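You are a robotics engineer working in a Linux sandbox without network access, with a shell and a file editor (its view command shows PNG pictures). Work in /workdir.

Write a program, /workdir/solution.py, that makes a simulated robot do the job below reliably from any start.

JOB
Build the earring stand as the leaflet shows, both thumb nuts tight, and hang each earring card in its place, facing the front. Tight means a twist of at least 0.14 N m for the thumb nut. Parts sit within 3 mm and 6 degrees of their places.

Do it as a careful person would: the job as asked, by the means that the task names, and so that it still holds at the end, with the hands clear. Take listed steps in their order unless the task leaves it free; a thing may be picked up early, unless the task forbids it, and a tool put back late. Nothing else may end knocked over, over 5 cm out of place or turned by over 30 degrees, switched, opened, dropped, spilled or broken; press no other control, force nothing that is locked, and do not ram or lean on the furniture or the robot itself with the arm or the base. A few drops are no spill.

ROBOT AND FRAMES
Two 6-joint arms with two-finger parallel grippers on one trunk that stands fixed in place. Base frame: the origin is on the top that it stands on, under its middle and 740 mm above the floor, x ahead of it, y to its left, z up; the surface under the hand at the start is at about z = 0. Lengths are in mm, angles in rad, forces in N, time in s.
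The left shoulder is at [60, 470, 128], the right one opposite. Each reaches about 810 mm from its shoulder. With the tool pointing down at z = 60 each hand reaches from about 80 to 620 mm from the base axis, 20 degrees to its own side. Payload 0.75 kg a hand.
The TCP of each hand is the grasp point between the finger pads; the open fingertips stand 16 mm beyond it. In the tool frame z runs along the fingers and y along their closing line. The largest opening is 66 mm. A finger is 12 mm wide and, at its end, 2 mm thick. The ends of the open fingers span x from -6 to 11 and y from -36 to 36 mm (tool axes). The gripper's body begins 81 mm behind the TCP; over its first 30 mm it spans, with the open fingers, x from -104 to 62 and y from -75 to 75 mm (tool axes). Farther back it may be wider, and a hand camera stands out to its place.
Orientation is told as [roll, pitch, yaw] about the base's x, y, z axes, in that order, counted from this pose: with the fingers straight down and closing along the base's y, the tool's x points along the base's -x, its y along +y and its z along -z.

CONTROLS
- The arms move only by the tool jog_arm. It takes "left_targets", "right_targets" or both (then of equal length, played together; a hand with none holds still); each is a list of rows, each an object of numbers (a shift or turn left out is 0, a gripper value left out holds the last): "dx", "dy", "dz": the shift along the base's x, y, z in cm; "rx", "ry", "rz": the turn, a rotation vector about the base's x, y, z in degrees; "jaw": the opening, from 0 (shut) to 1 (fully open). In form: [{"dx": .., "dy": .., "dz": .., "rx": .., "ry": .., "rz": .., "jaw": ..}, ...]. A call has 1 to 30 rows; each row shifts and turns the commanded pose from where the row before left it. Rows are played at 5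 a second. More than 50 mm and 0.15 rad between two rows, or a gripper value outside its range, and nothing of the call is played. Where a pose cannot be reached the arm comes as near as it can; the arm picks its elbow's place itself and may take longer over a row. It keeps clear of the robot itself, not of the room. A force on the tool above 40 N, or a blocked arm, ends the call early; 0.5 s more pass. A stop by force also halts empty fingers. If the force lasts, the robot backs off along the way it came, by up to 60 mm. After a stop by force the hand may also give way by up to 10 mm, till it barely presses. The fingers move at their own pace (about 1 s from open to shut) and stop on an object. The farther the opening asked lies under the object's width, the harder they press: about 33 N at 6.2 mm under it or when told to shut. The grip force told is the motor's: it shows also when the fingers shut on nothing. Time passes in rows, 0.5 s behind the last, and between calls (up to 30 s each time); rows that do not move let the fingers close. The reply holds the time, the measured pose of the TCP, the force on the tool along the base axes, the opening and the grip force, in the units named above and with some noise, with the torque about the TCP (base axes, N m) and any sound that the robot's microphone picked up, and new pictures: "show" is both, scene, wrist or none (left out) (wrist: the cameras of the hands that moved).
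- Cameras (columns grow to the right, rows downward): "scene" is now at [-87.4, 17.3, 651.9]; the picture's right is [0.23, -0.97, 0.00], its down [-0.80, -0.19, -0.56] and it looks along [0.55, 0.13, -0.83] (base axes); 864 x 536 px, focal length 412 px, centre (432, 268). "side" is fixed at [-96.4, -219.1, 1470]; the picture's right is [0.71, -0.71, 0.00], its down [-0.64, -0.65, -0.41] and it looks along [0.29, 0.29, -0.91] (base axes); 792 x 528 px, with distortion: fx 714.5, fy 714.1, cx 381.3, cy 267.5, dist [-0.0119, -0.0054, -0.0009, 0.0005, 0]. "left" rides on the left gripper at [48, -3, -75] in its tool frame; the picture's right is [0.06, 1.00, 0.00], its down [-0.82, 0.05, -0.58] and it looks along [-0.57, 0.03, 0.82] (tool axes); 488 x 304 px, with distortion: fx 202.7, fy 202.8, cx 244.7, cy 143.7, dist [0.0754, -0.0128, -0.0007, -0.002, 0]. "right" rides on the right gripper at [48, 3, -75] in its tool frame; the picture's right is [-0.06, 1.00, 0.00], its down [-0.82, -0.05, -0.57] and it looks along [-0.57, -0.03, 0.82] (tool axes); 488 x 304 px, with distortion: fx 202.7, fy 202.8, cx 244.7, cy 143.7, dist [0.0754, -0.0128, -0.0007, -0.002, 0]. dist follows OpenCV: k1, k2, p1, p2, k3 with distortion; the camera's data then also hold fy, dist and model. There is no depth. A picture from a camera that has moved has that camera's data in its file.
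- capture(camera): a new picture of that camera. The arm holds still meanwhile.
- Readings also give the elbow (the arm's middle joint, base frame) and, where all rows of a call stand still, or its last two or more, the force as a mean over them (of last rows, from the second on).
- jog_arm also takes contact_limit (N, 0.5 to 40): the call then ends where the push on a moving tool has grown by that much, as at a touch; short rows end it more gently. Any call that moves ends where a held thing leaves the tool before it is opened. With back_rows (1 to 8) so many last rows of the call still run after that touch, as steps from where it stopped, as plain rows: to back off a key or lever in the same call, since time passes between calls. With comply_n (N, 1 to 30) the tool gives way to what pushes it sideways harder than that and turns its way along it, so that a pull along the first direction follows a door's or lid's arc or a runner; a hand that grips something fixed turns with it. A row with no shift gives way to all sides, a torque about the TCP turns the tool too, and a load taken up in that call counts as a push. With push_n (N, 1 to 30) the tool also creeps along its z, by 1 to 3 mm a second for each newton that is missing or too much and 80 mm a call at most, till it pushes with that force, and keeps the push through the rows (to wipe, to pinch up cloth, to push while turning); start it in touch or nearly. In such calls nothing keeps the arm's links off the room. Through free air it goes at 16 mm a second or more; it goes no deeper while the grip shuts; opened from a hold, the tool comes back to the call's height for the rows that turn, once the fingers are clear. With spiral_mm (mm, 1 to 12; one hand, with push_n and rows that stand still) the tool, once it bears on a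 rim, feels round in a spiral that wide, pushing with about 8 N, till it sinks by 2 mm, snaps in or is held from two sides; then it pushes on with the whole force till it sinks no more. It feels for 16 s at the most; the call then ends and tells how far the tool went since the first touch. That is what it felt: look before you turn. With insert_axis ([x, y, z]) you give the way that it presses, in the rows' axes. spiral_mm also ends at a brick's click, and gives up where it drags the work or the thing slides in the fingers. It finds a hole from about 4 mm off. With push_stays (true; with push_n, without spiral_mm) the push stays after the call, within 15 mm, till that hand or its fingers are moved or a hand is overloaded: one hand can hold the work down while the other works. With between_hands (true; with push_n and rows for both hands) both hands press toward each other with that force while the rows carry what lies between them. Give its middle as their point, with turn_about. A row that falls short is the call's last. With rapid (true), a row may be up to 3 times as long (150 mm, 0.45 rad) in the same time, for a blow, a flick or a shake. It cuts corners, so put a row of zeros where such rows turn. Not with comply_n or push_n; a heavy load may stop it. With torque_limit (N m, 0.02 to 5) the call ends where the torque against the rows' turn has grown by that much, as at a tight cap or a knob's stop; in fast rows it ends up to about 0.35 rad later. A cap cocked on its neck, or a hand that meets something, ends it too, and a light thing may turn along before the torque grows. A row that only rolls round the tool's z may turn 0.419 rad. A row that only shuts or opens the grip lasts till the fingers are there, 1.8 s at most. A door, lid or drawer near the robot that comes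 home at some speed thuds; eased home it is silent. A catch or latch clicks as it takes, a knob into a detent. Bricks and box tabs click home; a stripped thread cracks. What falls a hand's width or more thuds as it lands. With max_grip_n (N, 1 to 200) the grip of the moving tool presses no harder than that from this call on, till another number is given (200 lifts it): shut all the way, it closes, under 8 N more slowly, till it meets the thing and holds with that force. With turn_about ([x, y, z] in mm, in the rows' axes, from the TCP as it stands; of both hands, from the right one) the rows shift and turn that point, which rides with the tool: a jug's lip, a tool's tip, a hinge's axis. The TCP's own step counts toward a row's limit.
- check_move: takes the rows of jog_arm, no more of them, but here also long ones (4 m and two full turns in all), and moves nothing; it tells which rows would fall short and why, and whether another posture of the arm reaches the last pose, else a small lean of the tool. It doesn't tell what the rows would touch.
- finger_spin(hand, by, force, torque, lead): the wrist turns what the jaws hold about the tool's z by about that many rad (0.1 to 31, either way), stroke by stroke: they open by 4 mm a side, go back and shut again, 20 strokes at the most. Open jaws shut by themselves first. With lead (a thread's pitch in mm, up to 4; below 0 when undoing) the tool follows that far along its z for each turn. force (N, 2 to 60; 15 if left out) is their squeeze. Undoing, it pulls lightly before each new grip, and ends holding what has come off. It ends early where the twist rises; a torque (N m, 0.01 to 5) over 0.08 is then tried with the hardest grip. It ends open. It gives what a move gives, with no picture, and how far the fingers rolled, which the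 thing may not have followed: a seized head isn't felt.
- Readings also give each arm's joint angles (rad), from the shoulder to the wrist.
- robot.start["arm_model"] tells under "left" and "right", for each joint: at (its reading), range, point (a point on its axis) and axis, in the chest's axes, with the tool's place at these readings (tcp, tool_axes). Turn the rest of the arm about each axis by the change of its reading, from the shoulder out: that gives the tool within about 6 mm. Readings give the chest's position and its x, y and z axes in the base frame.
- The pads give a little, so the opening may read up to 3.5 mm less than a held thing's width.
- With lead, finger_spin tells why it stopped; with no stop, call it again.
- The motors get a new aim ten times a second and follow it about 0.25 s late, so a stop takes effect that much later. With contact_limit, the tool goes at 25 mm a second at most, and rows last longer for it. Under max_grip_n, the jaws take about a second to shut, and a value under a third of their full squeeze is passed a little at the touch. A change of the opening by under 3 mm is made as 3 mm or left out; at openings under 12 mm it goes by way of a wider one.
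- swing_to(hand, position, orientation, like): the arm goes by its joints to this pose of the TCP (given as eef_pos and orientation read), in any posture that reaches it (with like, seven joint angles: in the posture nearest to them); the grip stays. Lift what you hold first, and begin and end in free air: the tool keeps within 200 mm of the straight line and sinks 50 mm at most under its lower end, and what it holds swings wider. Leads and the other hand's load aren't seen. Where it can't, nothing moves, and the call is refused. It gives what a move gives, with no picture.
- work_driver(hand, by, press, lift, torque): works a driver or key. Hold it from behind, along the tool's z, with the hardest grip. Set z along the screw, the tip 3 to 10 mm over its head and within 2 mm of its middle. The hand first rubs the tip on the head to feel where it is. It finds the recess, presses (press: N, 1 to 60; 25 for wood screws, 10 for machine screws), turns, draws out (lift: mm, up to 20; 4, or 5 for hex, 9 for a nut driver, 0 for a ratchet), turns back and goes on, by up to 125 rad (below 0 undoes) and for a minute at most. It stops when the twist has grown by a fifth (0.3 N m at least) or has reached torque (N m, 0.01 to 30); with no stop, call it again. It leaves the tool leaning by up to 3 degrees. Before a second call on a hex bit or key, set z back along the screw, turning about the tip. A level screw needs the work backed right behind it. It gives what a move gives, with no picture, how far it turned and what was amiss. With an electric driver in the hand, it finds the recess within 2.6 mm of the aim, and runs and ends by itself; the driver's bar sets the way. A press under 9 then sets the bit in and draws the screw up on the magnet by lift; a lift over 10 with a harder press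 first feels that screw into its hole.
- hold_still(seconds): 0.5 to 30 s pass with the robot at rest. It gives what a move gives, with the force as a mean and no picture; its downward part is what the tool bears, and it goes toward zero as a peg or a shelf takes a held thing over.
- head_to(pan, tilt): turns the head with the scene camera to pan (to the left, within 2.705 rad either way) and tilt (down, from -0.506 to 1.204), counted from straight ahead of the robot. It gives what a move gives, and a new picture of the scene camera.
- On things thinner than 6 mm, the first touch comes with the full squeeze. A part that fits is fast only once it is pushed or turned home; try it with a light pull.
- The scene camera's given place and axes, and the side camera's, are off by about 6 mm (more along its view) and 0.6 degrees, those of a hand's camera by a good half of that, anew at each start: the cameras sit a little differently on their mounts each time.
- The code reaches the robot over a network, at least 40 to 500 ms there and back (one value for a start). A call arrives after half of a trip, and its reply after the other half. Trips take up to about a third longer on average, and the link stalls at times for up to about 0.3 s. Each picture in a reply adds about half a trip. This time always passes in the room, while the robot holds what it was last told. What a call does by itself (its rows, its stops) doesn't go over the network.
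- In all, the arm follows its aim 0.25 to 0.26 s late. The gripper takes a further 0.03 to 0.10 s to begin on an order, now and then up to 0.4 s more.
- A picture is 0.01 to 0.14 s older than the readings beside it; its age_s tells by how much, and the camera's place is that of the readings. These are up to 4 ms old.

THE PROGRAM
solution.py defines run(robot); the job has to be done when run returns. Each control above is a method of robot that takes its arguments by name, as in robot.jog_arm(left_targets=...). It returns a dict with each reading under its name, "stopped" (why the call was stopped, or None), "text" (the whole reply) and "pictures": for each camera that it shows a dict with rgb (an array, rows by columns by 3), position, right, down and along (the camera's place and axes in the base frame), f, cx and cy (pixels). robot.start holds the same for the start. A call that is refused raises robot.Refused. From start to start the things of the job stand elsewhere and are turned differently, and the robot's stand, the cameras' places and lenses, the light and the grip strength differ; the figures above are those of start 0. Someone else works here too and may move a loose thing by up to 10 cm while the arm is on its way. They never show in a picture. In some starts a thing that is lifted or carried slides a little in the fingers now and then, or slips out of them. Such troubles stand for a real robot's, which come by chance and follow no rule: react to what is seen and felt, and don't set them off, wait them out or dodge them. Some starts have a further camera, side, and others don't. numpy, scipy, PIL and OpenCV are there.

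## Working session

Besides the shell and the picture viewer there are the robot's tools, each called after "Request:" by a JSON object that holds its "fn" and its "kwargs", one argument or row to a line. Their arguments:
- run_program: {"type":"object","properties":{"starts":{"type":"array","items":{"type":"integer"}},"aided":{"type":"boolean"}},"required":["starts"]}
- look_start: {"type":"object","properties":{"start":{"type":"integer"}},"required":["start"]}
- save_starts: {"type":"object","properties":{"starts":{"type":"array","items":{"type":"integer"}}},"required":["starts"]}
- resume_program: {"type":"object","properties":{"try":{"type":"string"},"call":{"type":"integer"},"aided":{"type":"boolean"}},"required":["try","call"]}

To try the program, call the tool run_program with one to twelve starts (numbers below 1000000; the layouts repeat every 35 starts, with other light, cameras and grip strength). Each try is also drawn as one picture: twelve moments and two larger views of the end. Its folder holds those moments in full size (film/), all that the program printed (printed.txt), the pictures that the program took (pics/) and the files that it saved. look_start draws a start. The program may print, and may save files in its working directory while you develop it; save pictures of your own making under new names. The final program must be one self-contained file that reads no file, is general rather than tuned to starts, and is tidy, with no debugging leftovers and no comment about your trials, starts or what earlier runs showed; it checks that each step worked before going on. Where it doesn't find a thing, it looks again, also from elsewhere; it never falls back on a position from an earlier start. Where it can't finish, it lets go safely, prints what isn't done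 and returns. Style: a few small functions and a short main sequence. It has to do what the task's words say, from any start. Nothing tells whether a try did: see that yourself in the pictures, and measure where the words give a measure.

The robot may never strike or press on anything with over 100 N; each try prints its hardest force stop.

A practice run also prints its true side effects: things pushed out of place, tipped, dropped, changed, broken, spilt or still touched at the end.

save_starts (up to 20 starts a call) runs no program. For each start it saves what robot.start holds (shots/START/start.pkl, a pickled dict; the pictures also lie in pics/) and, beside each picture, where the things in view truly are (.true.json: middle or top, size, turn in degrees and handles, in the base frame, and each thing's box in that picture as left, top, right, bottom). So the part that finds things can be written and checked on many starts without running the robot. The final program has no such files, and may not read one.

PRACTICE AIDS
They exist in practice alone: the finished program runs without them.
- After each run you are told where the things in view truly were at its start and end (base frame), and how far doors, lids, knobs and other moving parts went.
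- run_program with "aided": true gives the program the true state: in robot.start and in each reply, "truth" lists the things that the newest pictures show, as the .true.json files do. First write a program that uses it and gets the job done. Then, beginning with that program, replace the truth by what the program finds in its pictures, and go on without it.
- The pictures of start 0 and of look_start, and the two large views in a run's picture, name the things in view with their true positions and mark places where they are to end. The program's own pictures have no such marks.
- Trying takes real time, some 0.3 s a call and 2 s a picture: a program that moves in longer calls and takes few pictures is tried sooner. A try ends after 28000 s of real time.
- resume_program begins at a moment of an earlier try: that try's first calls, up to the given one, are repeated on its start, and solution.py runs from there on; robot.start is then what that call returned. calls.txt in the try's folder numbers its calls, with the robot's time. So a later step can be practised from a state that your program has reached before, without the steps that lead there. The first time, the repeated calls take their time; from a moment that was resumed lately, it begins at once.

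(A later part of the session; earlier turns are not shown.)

```bash
cd /workdir; cat src/d_arm.py src/e_world.py
```

```text
# ---------------------------------------------------------------- the arm

DOWN = np.diag([-1., 1, -1, 1])
CAMERA = pose((48, -3, -75)) @ from_vec(np.r_[0, 0, 0, np.radians([-28.06, -26.44, 83.61])])
TIP = pose((-4, 0, -15.3))  # from between the fingertips to the TCP
JOINTS = [0, 1, 3, 4, 5, 6]
BANDS = np.radians([0.2, 0.5, 0.4, 0.1, 0.12, 0.25])  # how far each joint stops short of its aim


class Trouble(Exception):
    """A step did not work."""


class Arm:
    """Moves an arm along paths of joint angles. It learns how far the joints sag and lag, and aims ahead by that."""

    def __init__(self, robot, hand):
        self.robot, self.hand = robot, hand
        model = robot.start["arm_model"][hand]
        chest = np.array(robot.start["chest position"])
        self.zero, self.range = np.array(model["at"])[JOINTS], np.array(model["range"])[JOINTS]
        self.axes, self.points = unit(np.array(model["axis"])[JOINTS]), np.array(model["point"])[JOINTS] + chest
        self.home = pose(model["tcp"] + chest)
        self.home[:3, :3] = Rotation.from_matrix(np.array(model["tool_axes"]).T).as_matrix()
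        self.shoulder = self.points[1]
        self.read(robot.start)
        self.lag = np.r_[np.zeros(6), np.radians([1, 0.5]), BANDS]
        self.doubt = np.diag(np.r_[np.zeros(6), np.radians([0.4, 0.3]), BANDS / 3] ** 2)
        self.restart()

    def chain(self, q):
        """The tool's pose at these joint angles, and how it shifts and turns with each of them."""
        r, t, axes, points = np.eye(3), np.zeros(3), [], []
        for axis, point, angle in zip(self.axes, self.points, q - self.zero):
            axes.append(r @ axis)
            points.append(r @ point + t)
            turn = cv2.Rodrigues(axis * angle)[0]
            r, t = r @ turn, t + r @ (point - turn @ point)
        m = np.eye(4)
        m[:3, :3], m[:3, 3] = r @ self.home[:3, :3], r @ self.home[:3, 3] + t
        return m, np.c_[np.cross(axes, m[:3, 3] - np.array(points)), axes].T

    def posture(self, tool, q=None):
        """The joint angles for a pose: those nearest to q, or else with the elbow up."""
        if q is None:
            swing = -np.arctan2(*(tool[:3, 3] - self.shoulder)[1::-1])
            q = np.array([swing, 0.3, 1.3, 0, 1.5, swing + turn_about_z(tool @ DOWN)])
        for _ in range(14):
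            m, jacobian = self.chain(q)
            step = np.linalg.solve(jacobian, difference(tool, m))
            q = q + step * min(1, 0.5 / max(abs(step).max(), 1e-9))
            if abs(step).max() < 2e-3:
                return np.r_[q[:5], wrap(q[5])]
        raise Trouble("a pose is out of the arm's reach")

    def read(self, reply):
        self.reply, self.width = reply, reply[self.hand + "_grip_width"]
        tool = pose(reply[self.hand + "_eef_pos"], np.degrees(reply[self.hand + "_orientation"])) @ DOWN
        self.q = self.posture(tool, np.array(reply[self.hand + "_joint angles"])[JOINTS])

    def paced(self, waypoints, speed):
        """Joint angles, row by row, that lead through the waypoints, easing in and out."""
        waypoints = np.array([self.goal, *waypoints])
        places = np.array([self.chain(q)[0][:3, 3] for q in waypoints])
        times = np.maximum(norm(np.diff(places, axis=0), axis=1) / speed, abs(np.diff(waypoints, axis=0)).max(1) / 0.125)
        times = np.r_[0, np.cumsum(times + 1e-6)]
        count = int(np.ceil(times[-1] + min(times[-1], 2)))
        pace = np.minimum(np.minimum(np.arange(count) + 1, count - np.arange(count)), 3)
        return np.array([np.interp(np.cumsum(pace) / pace.sum() * times[-1], times, j) for j in waypoints.T]).T

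    def lags(self, q):
        """What each figure of the lag adds to the joints' aim: an offset of the command, sag and friction."""
        tool, jacobian = self.chain(q)
        axes, sag = np.eye(6), np.zeros((6, 2))
        axes[3:, 3:], sag[1, 0], sag[2, 1] = tool[:3, :3], jacobian[2, 1] / 500, jacobian[2, 2] / 300
        return np.c_[np.linalg.solve(jacobian, axes), sag, np.diag(self.way)]

    def restart(self):
        """At first, and after a stop, the arm is aimed about where it is."""
        self.goal, self.way, self.missed = self.q, np.zeros(6), np.zeros(6)
        self.lag[:6], self.doubt[:6], self.doubt[:, :6] = 0, 0, 0
        self.doubt[:6, :6] = spread(2.5, 0.7)
        self.command = self.chain(self.q + self.lags(self.q) @ self.lag)[0]

    def rows(self, path, nudge=0):
        """The rows that take the arm's goal along a path."""
        rows = []
        for q in path:
            moving = abs(q - self.goal) > 8e-4
            self.goal, self.way = np.where(moving, q, self.goal), np.where(moving, np.sign(q - self.goal), self.way)
            before, self.command = self.command, self.chain(self.goal + self.lags(self.goal) @ self.lag + nudge)[0]
            step = difference(self.command, before)
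            parts = int(max(norm(step[:3]) / 49, norm(step[3:]) / 0.148)) + 1
            rows += [row(step / parts) for _ in range(parts)]
        return rows

    def roll(self, angle, rate):
        """The rows that turn the last joint alone to this angle, by rate degrees each."""
        turn = self.chain(self.goal + self.lags(self.goal)[:, 6:] @ self.lag[6:])[1][3:, 5] * (angle - self.goal[5])
        self.command[:3, :3] = Rotation.from_rotvec(turn).as_matrix() @ self.command[:3, :3]
        self.goal, count = np.r_[self.goal[:5], angle], int(norm(turn) / np.radians(rate)) + 1
        return [row(np.r_[0, 0, 0, turn / count]) for _ in range(count)]

    def relax(self):
        """The rows that leave the arm resting where it is, pulling in no direction."""
        self.goal, self.way = self.q, np.zeros(6)
        return self.rows([self.q])

    def send(self, rows, **options):
        """Plays rows; tells whether they ran to their end."""
        rows = rows + [{}]
        for k in range(0, len(rows), 30):
            self.read(self.robot.jog_arm(**{self.hand + "_targets": rows[k:k + 30]}, **options))
            if self.reply["stopped"]:
                self.restart()
                return False
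        return True

    def follow(self, path, jaw=None, pressing=False, nudge=0):
        """Plays a path. When pressing, the aim stays beyond where the tool has come to rest."""
        start, rows = self.q, self.rows(path, nudge) or [{}]
        if jaw is not None:
            rows[len(rows) // 2].update(opening(jaw))
        if not self.send(rows):
            raise Trouble("a move was cut short: " + self.reply["stopped"])
        if not pressing:
            self.missed, h = wrap(self.goal - self.q), self.lags(self.goal)
            noise = np.where(abs(self.q - start) > 0.01, 0.0035, 0.01) + np.maximum(abs(self.missed) - 0.02, 0)
            gain = self.doubt @ h.T @ inv(h @ self.doubt @ h.T + np.diag(noise ** 2))
            self.lag, self.doubt = self.lag + gain @ (self.missed + nudge), self.doubt - gain @ h @ self.doubt
            self.doubt[:6, :6] += spread(0.15, 0.03)
            self.goal = self.q

    def grip(self, width):
        self.send([opening(width)])

    def twist(self):
        """The torque against a clockwise turn of the fingers."""
        return -self.chain(self.q)[0][:3, 2] @ self.reply[self.hand + "_torque"]


def row(step):
    return dict(zip(("dx", "dy", "dz", "rx", "ry", "rz"), np.r_[step[:3] / 10, np.degrees(step[3:])].tolist()))


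def opening(width):
    return {"jaw": min(width / 66, 1.)}


def difference(a, b):
    """The shift and the turn, along the base's axes, that take pose b to pose a."""
    return np.r_[a[:3, 3] - b[:3, 3], Rotation.from_matrix(a[:3, :3] @ b[:3, :3].T).as_rotvec()]


def turn_about_z(m):
    return np.arctan2(m[1, 0], m[0, 0])


def wrap(angle):
    return (angle + np.pi) % (2 * np.pi) - np.pi


def hand_at(tips, yaw=0, pitch=0, roll=0):
    """The tool's pose with the fingertips at a point, pointing down; at yaw 0 its camera is on the -x side."""
    return pose(tips, (roll, pitch, yaw)) @ DOWN @ TIP


def raised(m, height):
    return pose((0, 0, height)) @ m


# ---------------------------------------------------------------- where things are

class World:
    """A Kalman filter over the errors of the arm's readings, the hand camera's mount and the places of
    the three things that lie flat on the table. Every fit in a hand picture refines all of them."""

    OFFSET, FLEX, SHIFT, MOUNT, PLAY = slice(0, 6), slice(6, 8), slice(8, 11), slice(11, 17), slice(17, 26)
    FLAT = {"stand": slice(26, 29), "rack": slice(29, 32), "tray": slice(32, 35)}
    PLAY_SIZE = np.r_[np.radians([0.1, 0.1, 0.15, 0.4, 0.3, 0.2]), 0.5, 0.5, 0.7]

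    def __init__(self, arm):
        self.arm, self.x, self.seen_at = arm, np.zeros(35), arm.q
        self.cov = np.diag(np.r_[np.radians([1.5, 1.5, 2, 2, 3, 3, 0.5, 0.5]), [2] * 3, [3] * 3,
                                 np.radians([0.5] * 3), self.PLAY_SIZE, [1] * 9] ** 2)

    def put(self, name, m, mm, deg):
        s = self.FLAT[name]
        self.x[s] = m[0, 3], m[1, 3], turn_about_z(m)
        self.cov[s], self.cov[:, s] = 0, 0
        self.loosen(name, mm, deg)

    def loosen(self, name, mm, deg):
        self.cov[self.FLAT[name], self.FLAT[name]] += np.diag([mm, mm, np.radians(deg)]) ** 2

    def error(self, q, x):
        flex = np.r_[0, x[self.FLEX] * (np.sin(q[1]), np.sin(q[1] + q[2]) - 1), 0, 0, 0]
        return x[self.OFFSET] + x[self.PLAY][:6] + flex

    def shift(self, x):
        return pose(x[self.SHIFT] + x[self.PLAY][6:])

    def tool_at(self, q, x=None):
        x = self.x if x is None else x
        return self.shift(x) @ self.arm.chain(q + self.error(q, x))[0]

    def joints(self, tool):
        """What the joints read when the tool truly is at this pose."""
        q = self.arm.posture(inv(self.shift(self.x)) @ tool)
        q -= self.error(q - self.error(q, self.x), self.x)
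        if q[2] < 0.36 or (q[:5] < self.arm.range[:5, 0]).any() or (q[:5] > self.arm.range[:5, 1] - 0.02).any():
            raise Trouble("a pose is out of the arm's reach")
        return np.r_[q[:5], wrap(q[5])]

    def where(self, name="tool", x=None):
        x = self.x if x is None else x
        if name == "table":
            return np.eye(4)
        if name in self.FLAT:
            v = x[self.FLAT[name]]
            return from_vec([v[0], v[1], 0, 0, 0, v[2]])
        tool = self.tool_at(self.arm.q, x)
        return tool if name == "tool" else tool @ from_vec(x[self.MOUNT]) @ CAMERA

    def seen(self, name, x=None):
        return inv(self.where("camera", x)) @ self.where(name, x)

    def forget_play(self):
        keep = np.ones(len(self.x))
        keep[self.PLAY] = 0.97 * np.exp(-abs(self.arm.q - self.seen_at).max() / 0.4)
        self.x, self.cov, self.seen_at = self.x * keep, self.cov * np.outer(keep, keep), self.arm.q
        self.cov[self.PLAY, self.PLAY] += np.diag((1 - keep[self.PLAY] ** 2) * self.PLAY_SIZE ** 2)

    def doubt(self, name):
        guess = self.seen(name)
        h = np.array([to_vec(inv(guess) @ self.seen(name, self.x + d)) for d in np.eye(len(self.x)) * 1e-5]).T * 1e5
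        return guess, h, h @ self.cov @ h.T + spread(0.1, 0.04)

    def observe(self, view, name, shape, others, least):
        guess, h, cov = self.doubt(name)
        fit = Fit(view, shape, guess, cov, others)
        if fit.share >= least:
            gain = self.cov @ h.T @ inv(cov)
            self.x = self.x + gain @ to_vec(inv(guess) @ fit.pose)
            self.cov = self.cov - gain @ (cov - fit.cov) @ gain.T
        return fit.share
```

```bash
cd /workdir; cat src/f_cell.py src/g_survey.py src/h_sides.py
```

```text
# ---------------------------------------------------------------- the hand among the parts

class Part:
    """A thing with its pose in a frame: the stand, the rack, the tray, the table or the tool."""

    def __init__(self, name, shape, frame, at=np.eye(4)):
        self.name, self.shape, self.frame, self.at = name, shape, frame, at


class Relief:
    """The height of (shape, pose) pairs as seen from above, on a grid."""

    CORNER, STEP, SIZE = np.array([-100, -400]), 2, np.array([430, 630])

    def __init__(self, bodies):
        height = np.zeros(self.SIZE, np.float32)
        for shape, m in bodies:
            for corners, normal, _ in shape.faces:
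                corners, n = place(m, corners), m[:3, :3] @ normal
                grid = (corners[:, :2] - self.CORNER) / self.STEP
                (i0, j0), (i1, j1) = np.clip([grid.min(0), grid.max(0) + 2], 0, self.SIZE).astype(int)
                if n[2] > 0.03 and i1 > i0 and j1 > j0:
                    inside = np.zeros((i1 - i0, j1 - j0), np.uint8)
                    cv2.fillPoly(inside, [np.rint((grid - (i0, j0))[:, ::-1] * 16).astype(np.int32)], 1, shift=4)
                    i, j = np.ogrid[i0:i1, j0:j1]
                    z = corners[0, 2] - ((i - grid[0, 0]) * n[0] + (j - grid[0, 1]) * n[1]) * self.STEP / n[2]
                    np.maximum(height[i, j], np.minimum(z, corners[:, 2].max()) * inside, out=height[i0:i1, j0:j1])
        self.maps = {0: height}

    def under(self, points, margin=0):
        """The greatest height within the margin of each point."""
        if margin not in self.maps:
            disc = cv2.getStructuringElement(cv2.MORPH_ELLIPSE, (margin // self.STEP * 2 + 1,) * 2)
            self.maps[margin] = cv2.dilate(self.maps[0], disc)
        grid = np.clip(np.rint((points[..., :2] - self.CORNER) / self.STEP), 0, self.SIZE - 1).astype(int)
        return self.maps[margin][grid[..., 0], grid[..., 1]]

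    def lift(self, points, margin=0):
        """How far the points must rise to be above everything within the margin."""
        return (self.under(points, margin) - points[..., 2]).max(-1)


class Cell:
    """The left arm, its camera and all the parts."""

    def __init__(self, robot):
        self.robot, self.arm = robot, Arm(robot, "left")
        self.world, self.parts, self.view, self.tray_trail = World(self.arm), [], None, []

    def add(self, *part):
        self.parts.append(Part(*part))
        return self.parts[-1]

    def where(self, part):
        return self.world.where(part.frame) @ part.at

    def within(self, part, frame):
        return inv(self.world.where(frame)) @ self.where(part)

    def hand_over(self, part, frame):
        part.at, part.frame = self.within(part, frame), frame

    def bodies(self, parts):
        frames = {frame: self.world.seen(frame) for frame in {part.frame for part in parts}}
        return [(fingers(self.arm.width), self.world.seen("tool"))] + [(p.shape, frames[p.frame] @ p.at) for p in parts]

    def look(self, *frames):
        """Takes a hand picture and refines the places of these frames; tells how well each was seen."""
        self.view = View(self.robot.capture(camera="left")["pictures"]["left"])
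        self.world.forget_play()
        return [self.observe(frame) for frame in frames]

    def picture(self):
        """The last hand picture, with the camera's place as it is now known."""
        self.view.pose = self.world.where("camera")
        return self.view

    def observe(self, frame, least=0.45):
        if frame == "tool":
            return self.world.observe(self.picture(), frame, fingers(self.arm.width, RUBBER), [], least)
        firm = [part for part in self.parts if part.frame == frame and (frame == "tray" or part.name not in CARDS)]
        shape = sum((part.shape.at(part.at) for part in firm), Shape())
        return self.world.observe(self.picture(), frame, shape, self.bodies([p for p in self.parts if p not in firm]), least)

    def track(self, frame):
        """Takes a hand picture in which this frame has to be found, though it may have shifted."""
        self.look()
        world, before, results = self.world, (self.world.x, self.world.cov), []
        for mm, deg in ((1.5, 0.5), (4, 1.5), (10, 5)):
            world.x, world.cov = (array.copy() for array in before)
            world.loosen(frame, mm, deg)
            results.append((self.observe(frame, 0.38) - mm / 200, world.x, world.cov))
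            if results[-1][0] > 0.58:
                break
        share, world.x, world.cov = max(results, key=lambda result: result[0])
        if share < 0.38:
            raise Trouble(f"the {frame} is not where it was")

    def seize(self, part, width):
        """Shuts the fingers on a part that is this thick."""
        opened = self.arm.width
        self.arm.grip(0)
        if abs(self.arm.width - width) > 1.5:
            self.arm.grip(opened)
            raise Trouble(f"the {part.name} is not between the fingers")
        self.hand_over(part, "tool")

    def release(self, part, width, frame, at):
        self.arm.grip(width)
        part.frame, part.at = frame, at

    def locate(self, part, cov, least=0.45, guesses=()):
        """Refines a part's pose within its frame from the last picture; if it fits badly, further guesses are tried."""
        frame, others = self.world.seen(part.frame), self.bodies([p for p in self.parts if p is not part])
        best = Fit(self.picture(), part.shape, frame @ part.at, cov, others)
        for guess in guesses if best.share < 0.55 else ():
            fit = Fit(self.view, part.shape, frame @ guess, cov, others)
            best = fit if fit.share > best.share + 0.04 else best
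        if best.share >= least:
            part.at = inv(frame) @ best.pose
        return best.share >= least

    def locate_held(self, part, least=0.4):
        """A held part can slide and swivel between the pads."""
        slips = [inv(TIP) @ pose((0, 0, out), (0, swivel, 0)) @ TIP @ part.at
                 for out in (0, 5) for swivel in (0, 7, -7, 14, -14, 22, -22)]
        return self.locate(part, moved(spread((2, 0.4, 2), (1, 2.5, 0.7)), inv(part.at) @ inv(TIP)), least, slips[1:])

    def straight(self, target, end):
        """Poses along the straight way from the arm's goal to a target with the joint angles end."""
        start, here = self.arm.goal, self.world.tool_at(self.arm.goal)[:3, 3]
        count = int(max(norm(target[:3, 3] - here) / 20, abs(end - start).max() / 0.2)) + 1
        poses = []
        for share in np.linspace(0, 1, count + 1):
            poses.append(self.world.tool_at(start + share * (end - start)))
            poses[-1][:3, 3] = here + share * (target[:3, 3] - here)
        return poses

    def leaning(self, tool):
        """The pose itself or, where it is out of reach, with the fingers leant outward; and its joint angles."""
        tips = tool @ inv(TIP)
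        axis = unit(np.cross(tips[:3, 3] - self.arm.shoulder, (0, 0, 1)))
        for lean in np.radians(np.arange(0, 40, 3)):
            leant = from_vec(np.r_[0, 0, 0, axis * lean]) @ tips
            leant[:3, 3] = tips[:3, 3]
            try:
                return leant @ TIP, self.world.joints(leant @ TIP)
            except Trouble:
                continue
        raise Trouble("a pose is out of the arm's reach")

    def play(self, poses, speed, **options):
        path = np.array([self.arm.goal] + [self.leaning(m)[1] for m in poses])
        path[:, 5] = np.clip(np.unwrap(path[:, 5]), *(self.arm.range[5] * 0.997))
        self.arm.follow(self.arm.paced(path[1:], speed), **options)

    def go(self, *targets, speed=15, **options):
        """Short straight moves through the targets."""
        poses = [self.world.tool_at(self.arm.goal)]
        for target in targets:
            start, step = poses[-1], to_vec(inv(poses[-1]) @ target)
            count = int(max(norm(step[:3]) / 20, norm(step[3:]) / 0.2)) + 1
            poses += [start @ from_vec(step * (k + 1) / count) for k in range(count)]
        self.play(poses[1:], speed, **options)

    def settle(self, target, mm, tries=3):
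        """Goes to the target, and again until the tool rests within mm of it."""
        nudge = 0
        for _ in range(tries):
            self.go(target, nudge=nudge)
            if norm(difference(target, self.world.where())[:3] * (1, 1, 0.6)) < mm:
                return
            nudge = nudge + np.clip(0.4 * self.arm.missed, -0.003, 0.003)
        if self.world.where()[2, 3] > target[2, 3] + 8:
            raise Trouble("the hand is blocked")

    def relief(self, but=()):
        return Relief([(p.shape, self.where(p)) for p in self.parts if p.frame != "tool" and p not in but])

    def travel(self, target, jaw=None, **options):
        """Goes to the target over everything that stands in the way: straight up, across, straight down."""
        poses = self.straight(*self.leaning(target))
        load = [place(part.at, part.shape.points) for part in self.parts if part.frame == "tool"]
        hand, relief = np.concatenate([fingers(max(self.arm.width, jaw or 0)).points, PALM.points, *load]), self.relief()
        need = np.array([m[2, 3] + max(relief.lift(place(m, hand), 26) + 18, 0) for m in poses])
        need = np.maximum(need, np.maximum(np.r_[need[1:], 0], np.r_[0, need[:-1]]))
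        need = np.minimum(np.maximum.accumulate(need), np.maximum.accumulate(need[::-1])[::-1])
        up, down = ([raised(poses[k], z) for z in np.arange(0, need[k] - poses[k][2, 3], 25)] for k in (0, -1))
        across = [raised(m, z - m[2, 3]) for m, z in zip(poses, need)]
        self.play(up[1:] + across + down[::-1], 38, jaw=jaw, **options)

    def awkwardness(self, tool, width, relief):
        """A mark for a pose: the lean that it needs, a wrist near its limit and a lack of room count against it."""
        try:
            leant, q = self.leaning(tool)
        except Trouble:
            return 100
        cramped = sum(weight * (relief.lift(points, margin) + margin / 2 > 0)
                      for points in (place(leant, fingers(width).points), place(leant, PALM.points))
                      for margin, weight in ((0, 4), (2, 2), (4, 1), (8, 1), (12, 1), (18, 1)))
        strained = 12 * max(0.65 - q[2], 0) + 40 * max(abs(q[5]) - 2.8, 0) + abs(q[5]) / 9
        return np.degrees(norm(difference(leant, tool)[3:])) + 3 * cramped + strained

    def easiest(self, tools, width, marks=0, but=()):
        relief = self.relief(but)
        return tools[np.argmin(np.array([self.awkwardness(tool, width, relief) for tool in tools]) + marks)]

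    def carrying(self, part, target):
        """The tool's pose that puts the held part at the target."""
        return target @ inv(part.at)


# ---------------------------------------------------------------- finding things

TRAY_ROWS = [("black", "cream", "teal"), ("cream", "pink", "black"), ("black", "teal", "pink")]
WORK_MIDDLE, WORK_REACH = np.array([310, 220]), 330


def tray_slot(column, row):
    return pose((56 * (column - 1), 56 * (row - 1), 6), (-4, 0, 0)) @ pose((0, 3.15, 48.4))


def list_parts(cell):
    cell.add("base", BASE, "stand")
    cell.add("rack", RACK, "rack")
    cell.add("tray", TRAY, "tray")
    for x in (0, -40):
        cell.add("side", SIDE, "rack", pose((x, -2, 16)))
    for x in (114, 88, 62):
        cell.add("rail", RAIL, "rack", pose((x, -8, 22), (0, 0, 90)))
    cell.add("sign", SIGN, "rack", pose((36, -8, 22), (0, 0, 90)))
    for row, colours in enumerate(TRAY_ROWS):
        for column, colour in enumerate(colours):
            cell.add(colour, CARDS[colour], "tray", tray_slot(column, row))


def clear_view(arm, position):
    """Takes a hand up and out of the head camera's way."""
    arm.follow(arm.paced([arm.q - (0, 0.15, 0, 0, -0.15, 0), arm.posture(pose(position) @ DOWN)], 38), jaw=66)


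def head_view(cell, pan=0.35):
    reply = cell.robot.head_to(pan=pan, tilt=0.98)
    cell.arm.read(reply)
    return View(reply["pictures"]["scene"])


def shape_of(cell, frame):
    return sum((part.shape.at(part.at) for part in cell.parts if part.frame == frame), Shape())


def seen_from(cell, view, but=None):
    return [(p.shape, inv(view.pose) @ cell.where(p)) for p in cell.parts if p.frame != but]


def find_nuts(cell, view, centre, reach):
    maps = edge_maps(view, seen_from(cell, view))
    return candidates(view, maps, NUT_FAR, pose((*centre, 0)), reach, [0])


def looking_at(point, distance, azimuth, elevation):
    """The tool's pose from which the hand camera has a point in the free part of its picture."""
    ray = pose(rpy=(0, elevation, azimuth))[:3, 0]
    tool = pose(rpy=(0, elevation - 75, azimuth)) @ DOWN
    return pose(point - ray * distance - tool[:3, :3] @ CAMERA[:3, 3]) @ tool


def survey(cell):
    list_parts(cell)
    clear_view(Arm(cell.robot, "right"), (330, -450, 240))
    clear_view(cell.arm, (200, 640, 270))
    view = head_view(cell)
    for frame, centre in (("stand", (320, 200)), ("rack", (350, 470)), ("tray", (400, 0))):
        m = find(view, shape_of(cell, frame), centre, 190, [], 1.0)
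        if m is None:
            raise Trouble(f"the {frame} is not to be seen")
        cell.world.put(frame, m, 8, 1.5)
    for m in find_nuts(cell, view, (270, 60), 180)[:2]:
        cell.add("nut", NUT, "table", m)
    m = candidates(view, edge_maps(view, seen_from(cell, view)), LEAFLET, pose((500, 200, 0), (0, 0, -90)), 130, [0])[0]
    cell.add("leaflet", LEAFLET, "table", view.pose @ Fit(view, LEAFLET, inv(view.pose) @ m, spread((10, 15, 2), (5, 0.3, 3)), seen_from(cell, view)).pose)
    middle = cell.world.where("stand")[:3, 3]
    for azimuth, jaw, frames in ((0, 66, ("tool", "stand", "rack", "tray")), (50, 35, ("tool", "stand", "rack")),
                                 (-70, 66, ("stand", "tray"))):
        cell.travel(looking_at(middle, 250, azimuth, 72), jaw=jaw)
        cell.look(*frames)


# ---------------------------------------------------------------- the steps

SIDE_GRIP = hand_at((0, -37, 42), 90, -4)


def take_side(cell, side):
    cell.travel(raised(cell.where(side) @ SIDE_GRIP, 32), jaw=32)
    cell.track("rack")
    cell.locate(side, spread(1, 1))
    cell.settle(cell.where(side) @ SIDE_GRIP, 2.5)
    cell.seize(side, 5.2)
    cell.go(raised(cell.world.where(), 25))


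def seat_side(cell, side, x):
    def at(dx, dy, height, turn=0):
        target = pose((x + dx, STUD_Y + dy, TOP + height), (0, 0, turn)) @ pose((0, -STUD_Y, 0))
        return cell.carrying(side, cell.world.where("stand") @ target)

    def height():
        return place(cell.within(side, "stand"), (0, STUD_Y, 0))[2] - TOP

    cell.travel(at(-np.sign(x) * 18, -12, 28))
    for _ in range(8):
        cell.track("stand")
        cell.locate_held(side)
        cell.settle(at(0, 0, 22), 1.2)
        cell.go(at(0, 0, 12), speed=5, pressing=True)
        if height() < 15:
            cell.go(at(0, 0, 5), speed=5, pressing=True)
            if height() > 7:
                cell.go(*[at(0, 0, 5, turn) for turn in (1.5, -1.5, 0)], speed=2, pressing=True)
        if height() < 7:
            cell.go(at(0, 0, -2), speed=5, pressing=True)
            if height() < 2.5:
                break
        cell.go(at(0, 0, 26), at(-np.sign(x) * 18, -12, 28))
    else:
        raise Trouble("a side does not go onto its stud")
    cell.go(at(0, 0, 0), pressing=True)
    cell.release(side, 24, "stand", pose((x, 0, TOP)))
    cell.go(raised(cell.world.where(), 30))
```

```bash
cd /workdir; cat src/i_nuts.py src/j_bars.py src/k_tray.py src/l_cards.py src/m_main.py
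```

```text
TIGHT = 0.14  # N m


def spot_nut(cell, nut, reach):
    """Finds a loose nut in the last picture, within reach of where it should lie."""
    expected = nut.at
    maps = edge_maps(cell.picture(), cell.bodies([part for part in cell.parts if part is not nut]))
    for nut.at in candidates(cell.view, maps, NUT, pose(expected[:3, 3] * (1, 1, 0)), reach, [0])[:2]:
        if cell.locate(nut, spread((1.5, 1.5, 0.5), 0.1), 0.4):
            return
    nut.at = expected
    raise Trouble("a nut is not where it was")


def take_nut(cell, nut):
    def grip():
        grips = [pose(nut.at[:3, 3], (0, 0, yaw)) @ hand_at((-2.5, 0, 5), 0, pitch)
                 for yaw in range(0, 360, 20) for pitch in (0, 8)]
        return cell.easiest(grips, 40, [0, 4] * 18, [nut])

    cell.travel(raised(grip(), 40), jaw=40)
    cell.look("tool", "stand", "tray")
    spot_nut(cell, nut, 30)
    target = inv(nut.at) @ grip()
    cell.travel(raised(nut.at @ target, 15))
    cell.look("tool")
    spot_nut(cell, nut, 8)
    cell.settle(nut.at @ target, 1.2)
    nut.at[:3, :3] = pose(rpy=(0, 0, np.degrees(turn_about_z(cell.world.where() @ DOWN))))[:3, :3]
    cell.seize(nut, 20.5)
    cell.go(raised(cell.world.where(), 25))


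def stroke_ends(cell, x):
    """The hand's turns, in the stand's frame, between which it can turn a nut without touching the side."""
    middle = cell.leaning(cell.world.where("stand") @ hand_at((x, STUD_Y, 29), -90))[1][5]
    return np.degrees(np.clip(middle + np.radians([40, -40]), -3, 3) - middle) - 90


def start_nut(cell, nut, x):
    """Sets the held nut on its stud, pecking round where it stays on top, and gives it a first turn."""
    (first, last), held = stroke_ends(cell, x), nut.at

    def at(height, dx=0, dy=0, turn=first):
        return cell.carrying(nut, cell.world.where("stand") @ pose((x, STUD_Y, height), (0, 0, turn)) @ pose((dx, dy, 0)))

    for ring in (1.3, 1.8, 1.3):
        cell.travel(at(46, 12))
        cell.track("stand")
        nut.at = held
        cell.locate(nut, spread((1.5, 0.5, 1), 1))
        for aside in [(0, 0), *circle(0, 0, ring, 5)]:
            cell.settle(at(38, *aside), 1.2)
            cell.go(at(27, *aside), speed=4, pressing=True)
            if cell.within(nut, "stand")[2, 3] < 31.3:
                cell.go(at(27, *aside, last), pressing=True)
                cell.release(nut, 32, "stand", pose((x, STUD_Y, 28)))
                return
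            cell.go(at(38, *aside))
    raise Trouble("a nut does not go onto its stud")


def centre_on_nut(cell, nut, x, turn, offset):
    """Brings the open fingers round a nut on its stud, the middle of the pads by offset beside its axis."""
    def at():
        return cell.world.where("stand") @ pose((x, STUD_Y, TOP + FOOT), (0, 0, turn)) @ hand_at((-offset, 0, 4))

    cell.arm.grip(32)
    cell.go(at())
    cell.track("stand")
    cell.locate(nut, spread((0.3, 0.3, 2), 0.1))
    cell.settle(at(), 1.3)
    cell.arm.send(cell.arm.relax())
    return cell.arm.goal[5]


def run_nut_down(cell, nut, x):
    """Turns a nut stroke by stroke until it resists; tells the twist that the wrist reads without a load."""
    arm, (first, last), free = cell.arm, stroke_ends(cell, x), []
    while len(free) * (first - last) < 11 * 360:
        start = centre_on_nut(cell, nut, x, first, 2.5)
        for _ in range(8):
            arm.send([opening(32), *arm.roll(start, 22), {}, opening(0)])
            if not arm.send(arm.roll(start + np.radians(last - first), 12), torque_limit=0.12):
                return np.median(free)
            free.append(arm.twist())
            if arm.width < 19.7:
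                break
    raise Trouble("a nut does not take to its thread")


def wrench_nut(cell, nut, x):
    """Turns a seated nut on by small steps, until the pads slip over its facets; tells the highest twist read."""
    arm, start, twists = cell.arm, centre_on_nut(cell, nut, x, np.mean(stroke_ends(cell, x)) + 20, 0), [0, 0]
    arm.grip(0)
    for angle in start - np.radians(np.arange(4, 41, 3)):
        arm.send(arm.roll(angle, 2))
        twists.append(arm.twist() * (arm.width > 19.7))
        if np.mean(twists[-2:]) > 0.32:
            break
    arm.grip(32)
    return np.convolve(twists, (0.5, 0.5)).max()


def tighten_nut(cell, nut, x):
    tight_strokes = 0
    for _ in range(4):
        free = run_nut_down(cell, nut, x)
        tight_strokes += sum(wrench_nut(cell, nut, x) - free >= TIGHT for _ in range(2))
        if tight_strokes >= 2:
            break
    else:
        raise Trouble("a nut does not get tight")
    nut.at = pose((x, STUD_Y, TOP + FOOT))
    cell.go(raised(cell.world.where(), 20))
HALF_TURN = pose(rpy=(0, 0, 180))


def inspect(cell, point, distance=170):
    """Looks at a point of the stand from the front or from the back, whichever is easier."""
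    views = [cell.world.where("stand") @ looking_at(np.array(point), distance, azimuth + aside, elevation)
             for azimuth in (90, -90) for aside, elevation in ((0, 45), (20, 45), (-20, 45), (0, 55), (0, 65))]
    cell.travel(cell.easiest(views, 66, [0, 1, 1, 2, 4] * 2), jaw=66)
    cell.track("stand")


def bar_grip(cell, bar, seat):
    """The easiest way to take a bar by its middle and to seat it: its pose, the grip and its place, either way round."""
    relief, ways = cell.relief([part for part in cell.parts if part.name in ("rack", "rail", "sign")]), []
    for pitch in (0, -6, 6, -12, 12, -18, 18, -24, 24):
        grip = hand_at((0, 0, 8 if bar.name == "rail" else 23), 180, pitch)
        taking = [(cell.awkwardness(cell.where(bar) @ m @ grip, 0, relief), m) for m in (np.eye(4), HALF_TURN)]
        seating = [(cell.awkwardness(cell.world.where("stand") @ raised(seat @ m @ grip, 20), 0, relief), m)
                   for m in (np.eye(4), HALF_TURN)]
        (a, turn), (b, way) = (min(marks, key=lambda mark: mark[0]) for marks in (taking, seating))
        ways.append((a + b + abs(pitch) / 4, bar.at @ turn, grip, seat @ way))
    return min(ways, key=lambda way: way[0])[1:]


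def take_bar(cell, bar, grip):
    """Looks at one end of an upright bar, then takes it by the middle, keeping a little off the sign in the rack."""
    def at(x, height):
        return cell.world.where(bar.frame) @ pose((1, 0, height)) @ bar.at @ pose((x, 0, 0)) @ grip

    cell.travel(at(55, 30), jaw=11)
    cell.track(bar.frame)
    cell.locate(bar, spread((1.5, 0.4, 0.3), (2, 0.1, 0.2)))
    cell.go(at(0, 30))
    cell.track(bar.frame)
    cell.settle(at(0, bar.shape.points[:, 2].max() / 2 + 7), 1.3)
    cell.settle(at(0, 0), 2)
    cell.seize(bar, 2.3)
    cell.go(raised(cell.world.where(), 22))


def seat_bar(cell, bar, seat):
    """Sets the bar down beside its notches and draws it across them until it has dropped in."""
    def at(*offset):
        return cell.carrying(bar, cell.world.where("stand") @ seat @ pose(offset))

    def height():
        return (inv(seat) @ cell.within(bar, "stand"))[2, 3]

    cell.travel(at(40, -4, 32))
    cell.track("stand")
    for _ in range(4):
        cell.go(at(0, -4, 26))
        cell.track("stand")
        cell.settle(at(0, -4, 20), 1.2)
        cell.go(at(0, -4, 13), at(3, -4, 11), at(-3, -4, 9), at(0, -4, 6), speed=2, pressing=True)
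        beside = height()
        cell.go(*[at(0, y, beside - down) for y, down in ((-4, 0.5), (5, 1), (-5, 2), (5, 3), (-4, 4.5), (2, 6))],
                at(0, 0, beside - 10), speed=2, pressing=True)
        print(cell.robot.n, "SEAT", round(beside, 1), round(height(), 1))
        if height() < max(beside - 5.5, 1.5):
            break
    else:
        raise Trouble(f"the {bar.name} does not go into its notches")
    cell.go(at(0, 0, height()), pressing=True)
    cell.release(bar, 14, "stand", seat)
    cell.go(raised(cell.world.where(), 35))


def bar_is_seated(cell, bar, seat):
    inspect(cell, place(seat, (0, 0, 10)))
    if not cell.locate(bar, spread((1.5, 1, 4), (2, 2, 0.5))):
        raise Trouble(f"the {bar.name} is not on the stand")
    return place(inv(seat) @ bar.at, [(SIDE_X, 0, 0), (-SIDE_X, 0, 0)])[:, 2].max() < 2.5
MAST = np.r_[np.insert(circle(0, 0, 60), 2, 20, 1), np.insert(circle(0, 0, 30), 2, 300, 1)]
CARD_REACH = 570


def tray_room(cell, places, hand):
    """For each place: the free room round the tray, and round a square of half-width hand above it."""
    points = np.concatenate([MAST, *[place(cell.where(p), p.shape.points[::9]) for p in cell.parts if p.frame != "tray"]])
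    gaps = abs((points[:, :2] - places[:, None]) @ cell.world.where("tray")[:2, :2]).max(-1)
    return (gaps - np.interp(points[:, 2], (60, 115), (80, hand))).min(-1)


def tray_shift(cell):
    """The straight pull, about along the tray, after which the cards are best in reach with room for the hand."""
    tray, pulls = cell.world.where("tray"), []
    corners = np.array(rectangle(-56, 56, -56, 56)) @ tray[:2, :2].T - cell.arm.shoulder[:2]
    for angle in range(-21, 22, 3):
        places = place(tray @ pose(rpy=(0, 0, angle)), [(0, -k, 0) for k in range(0, 330, 10)])[:, :2]
        room = np.minimum(tray_room(cell, places, 95), places[:, 1] + 70)
        tolls = np.cumsum(1 + 10 * (np.maximum(25 - room, 0) / 19) ** 3)
        beyond = np.maximum(norm(places[:, None] + corners, axis=-1).max(-1) - CARD_REACH, 0)
        marks = tolls + beyond + 1.5 * np.maximum(15 - tray_room(cell, places, 130), 0) + abs(angle) / 3
        pulls.append((marks.min(), places[marks.argmin()]))
    return place(inv(tray), (*min(pulls, key=lambda pull: pull[0])[1], 0))


def slide_tray(cell, start, end, jaw, shift, turn=0):
    """Lowers the fingers to the start and takes the tray along to the end, both in the tray's frame."""
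    cell.travel(raised(cell.world.where("tray") @ start, 50), jaw=jaw)
    cell.track("tray")
    tray = cell.world.where("tray")
    cell.settle(raised(tray @ start, 42), 2)
    cell.go(tray @ start)
    cell.go(tray @ end, speed=12, pressing=True)
    cell.world.put("tray", tray @ pose(shift, (0, 0, turn)), 6, 5)
    backed = pose(-13 * tray[:3, :3] @ unit(shift)) @ cell.world.where()
    cell.go(backed, raised(backed, 45))
    middle = cell.world.where("tray")[:3, 3]
    azimuth = np.degrees(np.arctan2(*(middle - cell.arm.shoulder)[1::-1]))
    views = [looking_at(middle, 230, azimuth + aside, 65) for aside in (0, 30, -30)]
    cell.travel(cell.easiest(views, 66), jaw=66)
    cell.track("tray")


def fetch_tray(cell):
    """Draws the tray into reach, with a fingertip behind the foot of a card in its near row; notes where it has stood."""
    relief = cell.relief([part for part in cell.parts if part.frame == "tray"])
    for _ in range(4):
        tray, shift = cell.world.where("tray"), tray_shift(cell)
        if norm(shift) < 25:
            return
        places = [tray @ pose(share * shift) for share in np.linspace(0, 1, 6)]
        grips = [(hand_at((0, -54, 23), yaw, pitch), abs(pitch) / 4) for yaw in (0, 180) for pitch in (0, -8, 8, -16, 16)]
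        grip = min(grips, key=lambda g: g[1] + max(cell.awkwardness(m @ g[0], 28, relief) for m in places))[0]
        cell.tray_trail.append(tray)
        turn = np.degrees(np.arctan2(shift[0], -shift[1])) * (1 - np.exp(-norm(shift) / 120))
        slide_tray(cell, grip, pose(shift, (0, 0, turn)) @ pose((0, -19, 0)) @ grip, 28, shift, turn)
    raise Trouble("the tray does not come nearer")


def return_tray(cell):
    """Pushes the tray back by its near edge the way it came; the hand leans away from the mast at first."""
    for _ in range(12):
        if not cell.tray_trail:
            return
        shift = (inv(cell.world.where("tray")) @ cell.tray_trail[-1])[:3, 3]
        if shift[1] < 25:
            cell.tray_trail.pop()
            continue
        slant = np.clip(shift[0] / shift[1], -0.45, 0.45)
        shift[0] = slant * shift[1]
        slide_tray(cell, hand_at((-80 * slant, -100, 10), 90, 12), hand_at(shift + (-80 * slant, -86, 10), 90, -8),
                   66, shift)
    raise Trouble("the tray does not go back")


CARD_ROWS = [("pink", "black", "pink"), ("teal", "cream", "teal"), ("black", "cream", "black")]  # from the lowest rail up


def card_seat(column, row):
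    y, z = NOTCHES[row]
    return pose((52 * (column - 1), y, TOP + z + 6))


def card_grip(cell, card, seat):
    """The easiest way to hold a card by its hook, both where it is and at its place."""
    relief, ways = cell.relief([part for part in cell.parts if part.name in CARDS]), []
    for yaw in (0, 180):
        for pitch in (0, -4, 4, -8, 8, -12, 12, -16, 16):
            grip = hand_at((0, 0, -4), yaw, pitch)
            mark = (cell.awkwardness(raised(cell.where(card) @ grip, 5), 26, relief)
                    + cell.awkwardness(cell.world.where("stand") @ seat @ grip, 14, relief))
            ways.append((mark + abs(pitch) / 4, grip))
    return min(ways, key=lambda way: way[0])[1]


def take_card(cell, card, grip):
    cell.travel(raised(cell.where(card) @ grip, 22), jaw=26 if card.frame == "tray" else 15)
    cell.track(card.frame)
    cell.locate(card, moved(spread((3, 0.3, 0.4), (4, 0.3, 0.3)), pose((0, -3, -44 if card.frame == "tray" else 0))))
    target = pose(cell.where(card)[:3, 3], (0, 0, np.degrees(turn_about_z(cell.where(card))))) @ grip
    cell.settle(raised(target, 10), 1.5)
    cell.settle(target, 1.2)
    cell.seize(card, 7.3)
    card.at = inv(grip)
    cell.go(raised(cell.world.where(), 18), speed=6)


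def hang_card(cell, card, seat):
    """Brings the card's back up to the rail, then lowers its hook over it; under the sign, the hand leans forward."""
    lean = 8 if seat[1, 3] > 40 else 0

    def at(height, back):
        return cell.carrying(card, cell.world.where("stand") @ seat @ pose((0, back - lean / 5, height), (lean, 0, 0)))

    cell.travel(at(22, -8))
    for _ in range(4):
        cell.track("stand")
        cell.locate_held(card, 0.3)
        cell.settle(at(15, -3), 1.2)
        cell.go(at(13, 0.5), at(1, 0.5), speed=4, pressing=True)
        if cell.within(card, "stand")[2, 3] < seat[2, 3] + 4:
            break
        cell.go(at(15, 0), at(22, -8))
    else:
        raise Trouble(f"the {card.name} card does not go onto its rail")
    hold = inv(card.at)
    cell.release(card, 13, "stand", seat)
    set_card_back(cell, seat, hold)


def set_card_back(cell, seat, hold):
    """Pushes a card's hook back against the rail with the front finger; else its weight would tip the rail forward."""
    def at(back, lean):
        return cell.world.where("stand") @ seat @ pose((0, back, -4), (lean * (seat[1, 3] > 40), 0, 0)) @ pose((0, 0, 4)) @ hold

    cell.go(at(0, 17), at(6.5, 17), speed=4, pressing=True)
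    cell.go(at(0, 17), at(0, 12) @ pose((0, 0, -24)), speed=8)


def card_is_hung(cell, card, seat):
    cell.track("stand")
    if not cell.locate(card, spread((2.5, 0.7, 1), (4, 0.5, 0.5)), 0.35):
        raise Trouble(f"the {card.name} card is not on its rail")
    return (abs((inv(seat) @ card.at)[:3, 3]) < 2.2).all()


# ---------------------------------------------------------------- the job

def named(cell, name):
    return [part for part in cell.parts if part.name == name]


def fit_side(cell, side, x):
    if side.frame == "rack":
        take_side(cell, side)
    seat_side(cell, side, x)


def fit_nut(cell, nut, x):
    if nut.frame == "table":
        take_nut(cell, nut)
    if nut.frame == "tool":
        start_nut(cell, nut, x)
    tighten_nut(cell, nut, x)


def fit_bar(cell, bar, y, z):
    for _ in range(4):
        if bar.frame != "tool":
            bar.at, grip, bar.seat = bar_grip(cell, bar, pose((0, y, TOP + z - 14)))
            take_bar(cell, bar, grip)
        seat_bar(cell, bar, bar.seat)
        if bar_is_seated(cell, bar, bar.seat):
            bar.at = bar.seat
            return
    raise Trouble(f"the {bar.name} does not sit in both notches")


def fit_card(cell, card, seat):
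    for _ in range(4):
        if card.frame != "tool":
            take_card(cell, card, card_grip(cell, card, seat))
        hang_card(cell, card, seat)
        if card_is_hung(cell, card, seat):
            return
    raise Trouble(f"the {card.name} card does not hang in its place")


def look_round(cell):
    """Takes the hand out of the way and finds everything anew."""
    cell.go(raised(cell.world.where(), 30))
    cell.travel(pose((200, 640, 270)) @ DOWN)
    view = head_view(cell)
    for frame in World.FLAT:
        m = find(view, shape_of(cell, frame), cell.world.where(frame)[:2, 3], 130, seen_from(cell, view, frame), 1.0)
        print(frame, m is not None and d6(inv(cell.world.where(frame)) @ m).round())
        if m is not None:
            cell.world.put(frame, m, 8, 1.5)
    loose = [nut for nut in named(cell, "nut") if nut.frame == "table"]
    for nut in loose:
        nut.at = pose((0, 0, -100))
    for nut, m in zip(loose, find_nuts(cell, view, (300, 150), 300)):
        nut.at = m
        print("nut", m[:3, 3].round())


def attempt(cell, step, *arguments):
    for _ in range(TRIES):
        try:
            return step(cell, *arguments)
        except Trouble as trouble:
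            print(cell.robot.n, "TROUBLE", step.__name__, trouble)
            if cell.arm.width < 1 and any(part.frame == "tool" for part in cell.parts):
                head_view(cell)
                cell.look()
                raise
            look_round(cell)
    raise Trouble("gave up")


def steps(cell):
    sides, cards = (SIDE_X, -SIDE_X), {colour: named(cell, colour) for colour in CARDS}
    return [*[(fit_side, side, x) for side, x in zip(named(cell, "side"), sides)],
            *[(fit_nut, nut, x) for nut, x in zip(named(cell, "nut"), sides)],
            *[(fit_bar, bar, y, z) for bar, (y, z) in zip(named(cell, "rail") + named(cell, "sign"), NOTCHES)],
            (fetch_tray,),
            *[(fit_card, cards[colour].pop(0), card_seat(column, row))
              for row in (2, 1, 0) for column, colour in enumerate(CARD_ROWS[row])],
            (return_tray,),
            (inspect, (0, 14, 100), 200)]
```

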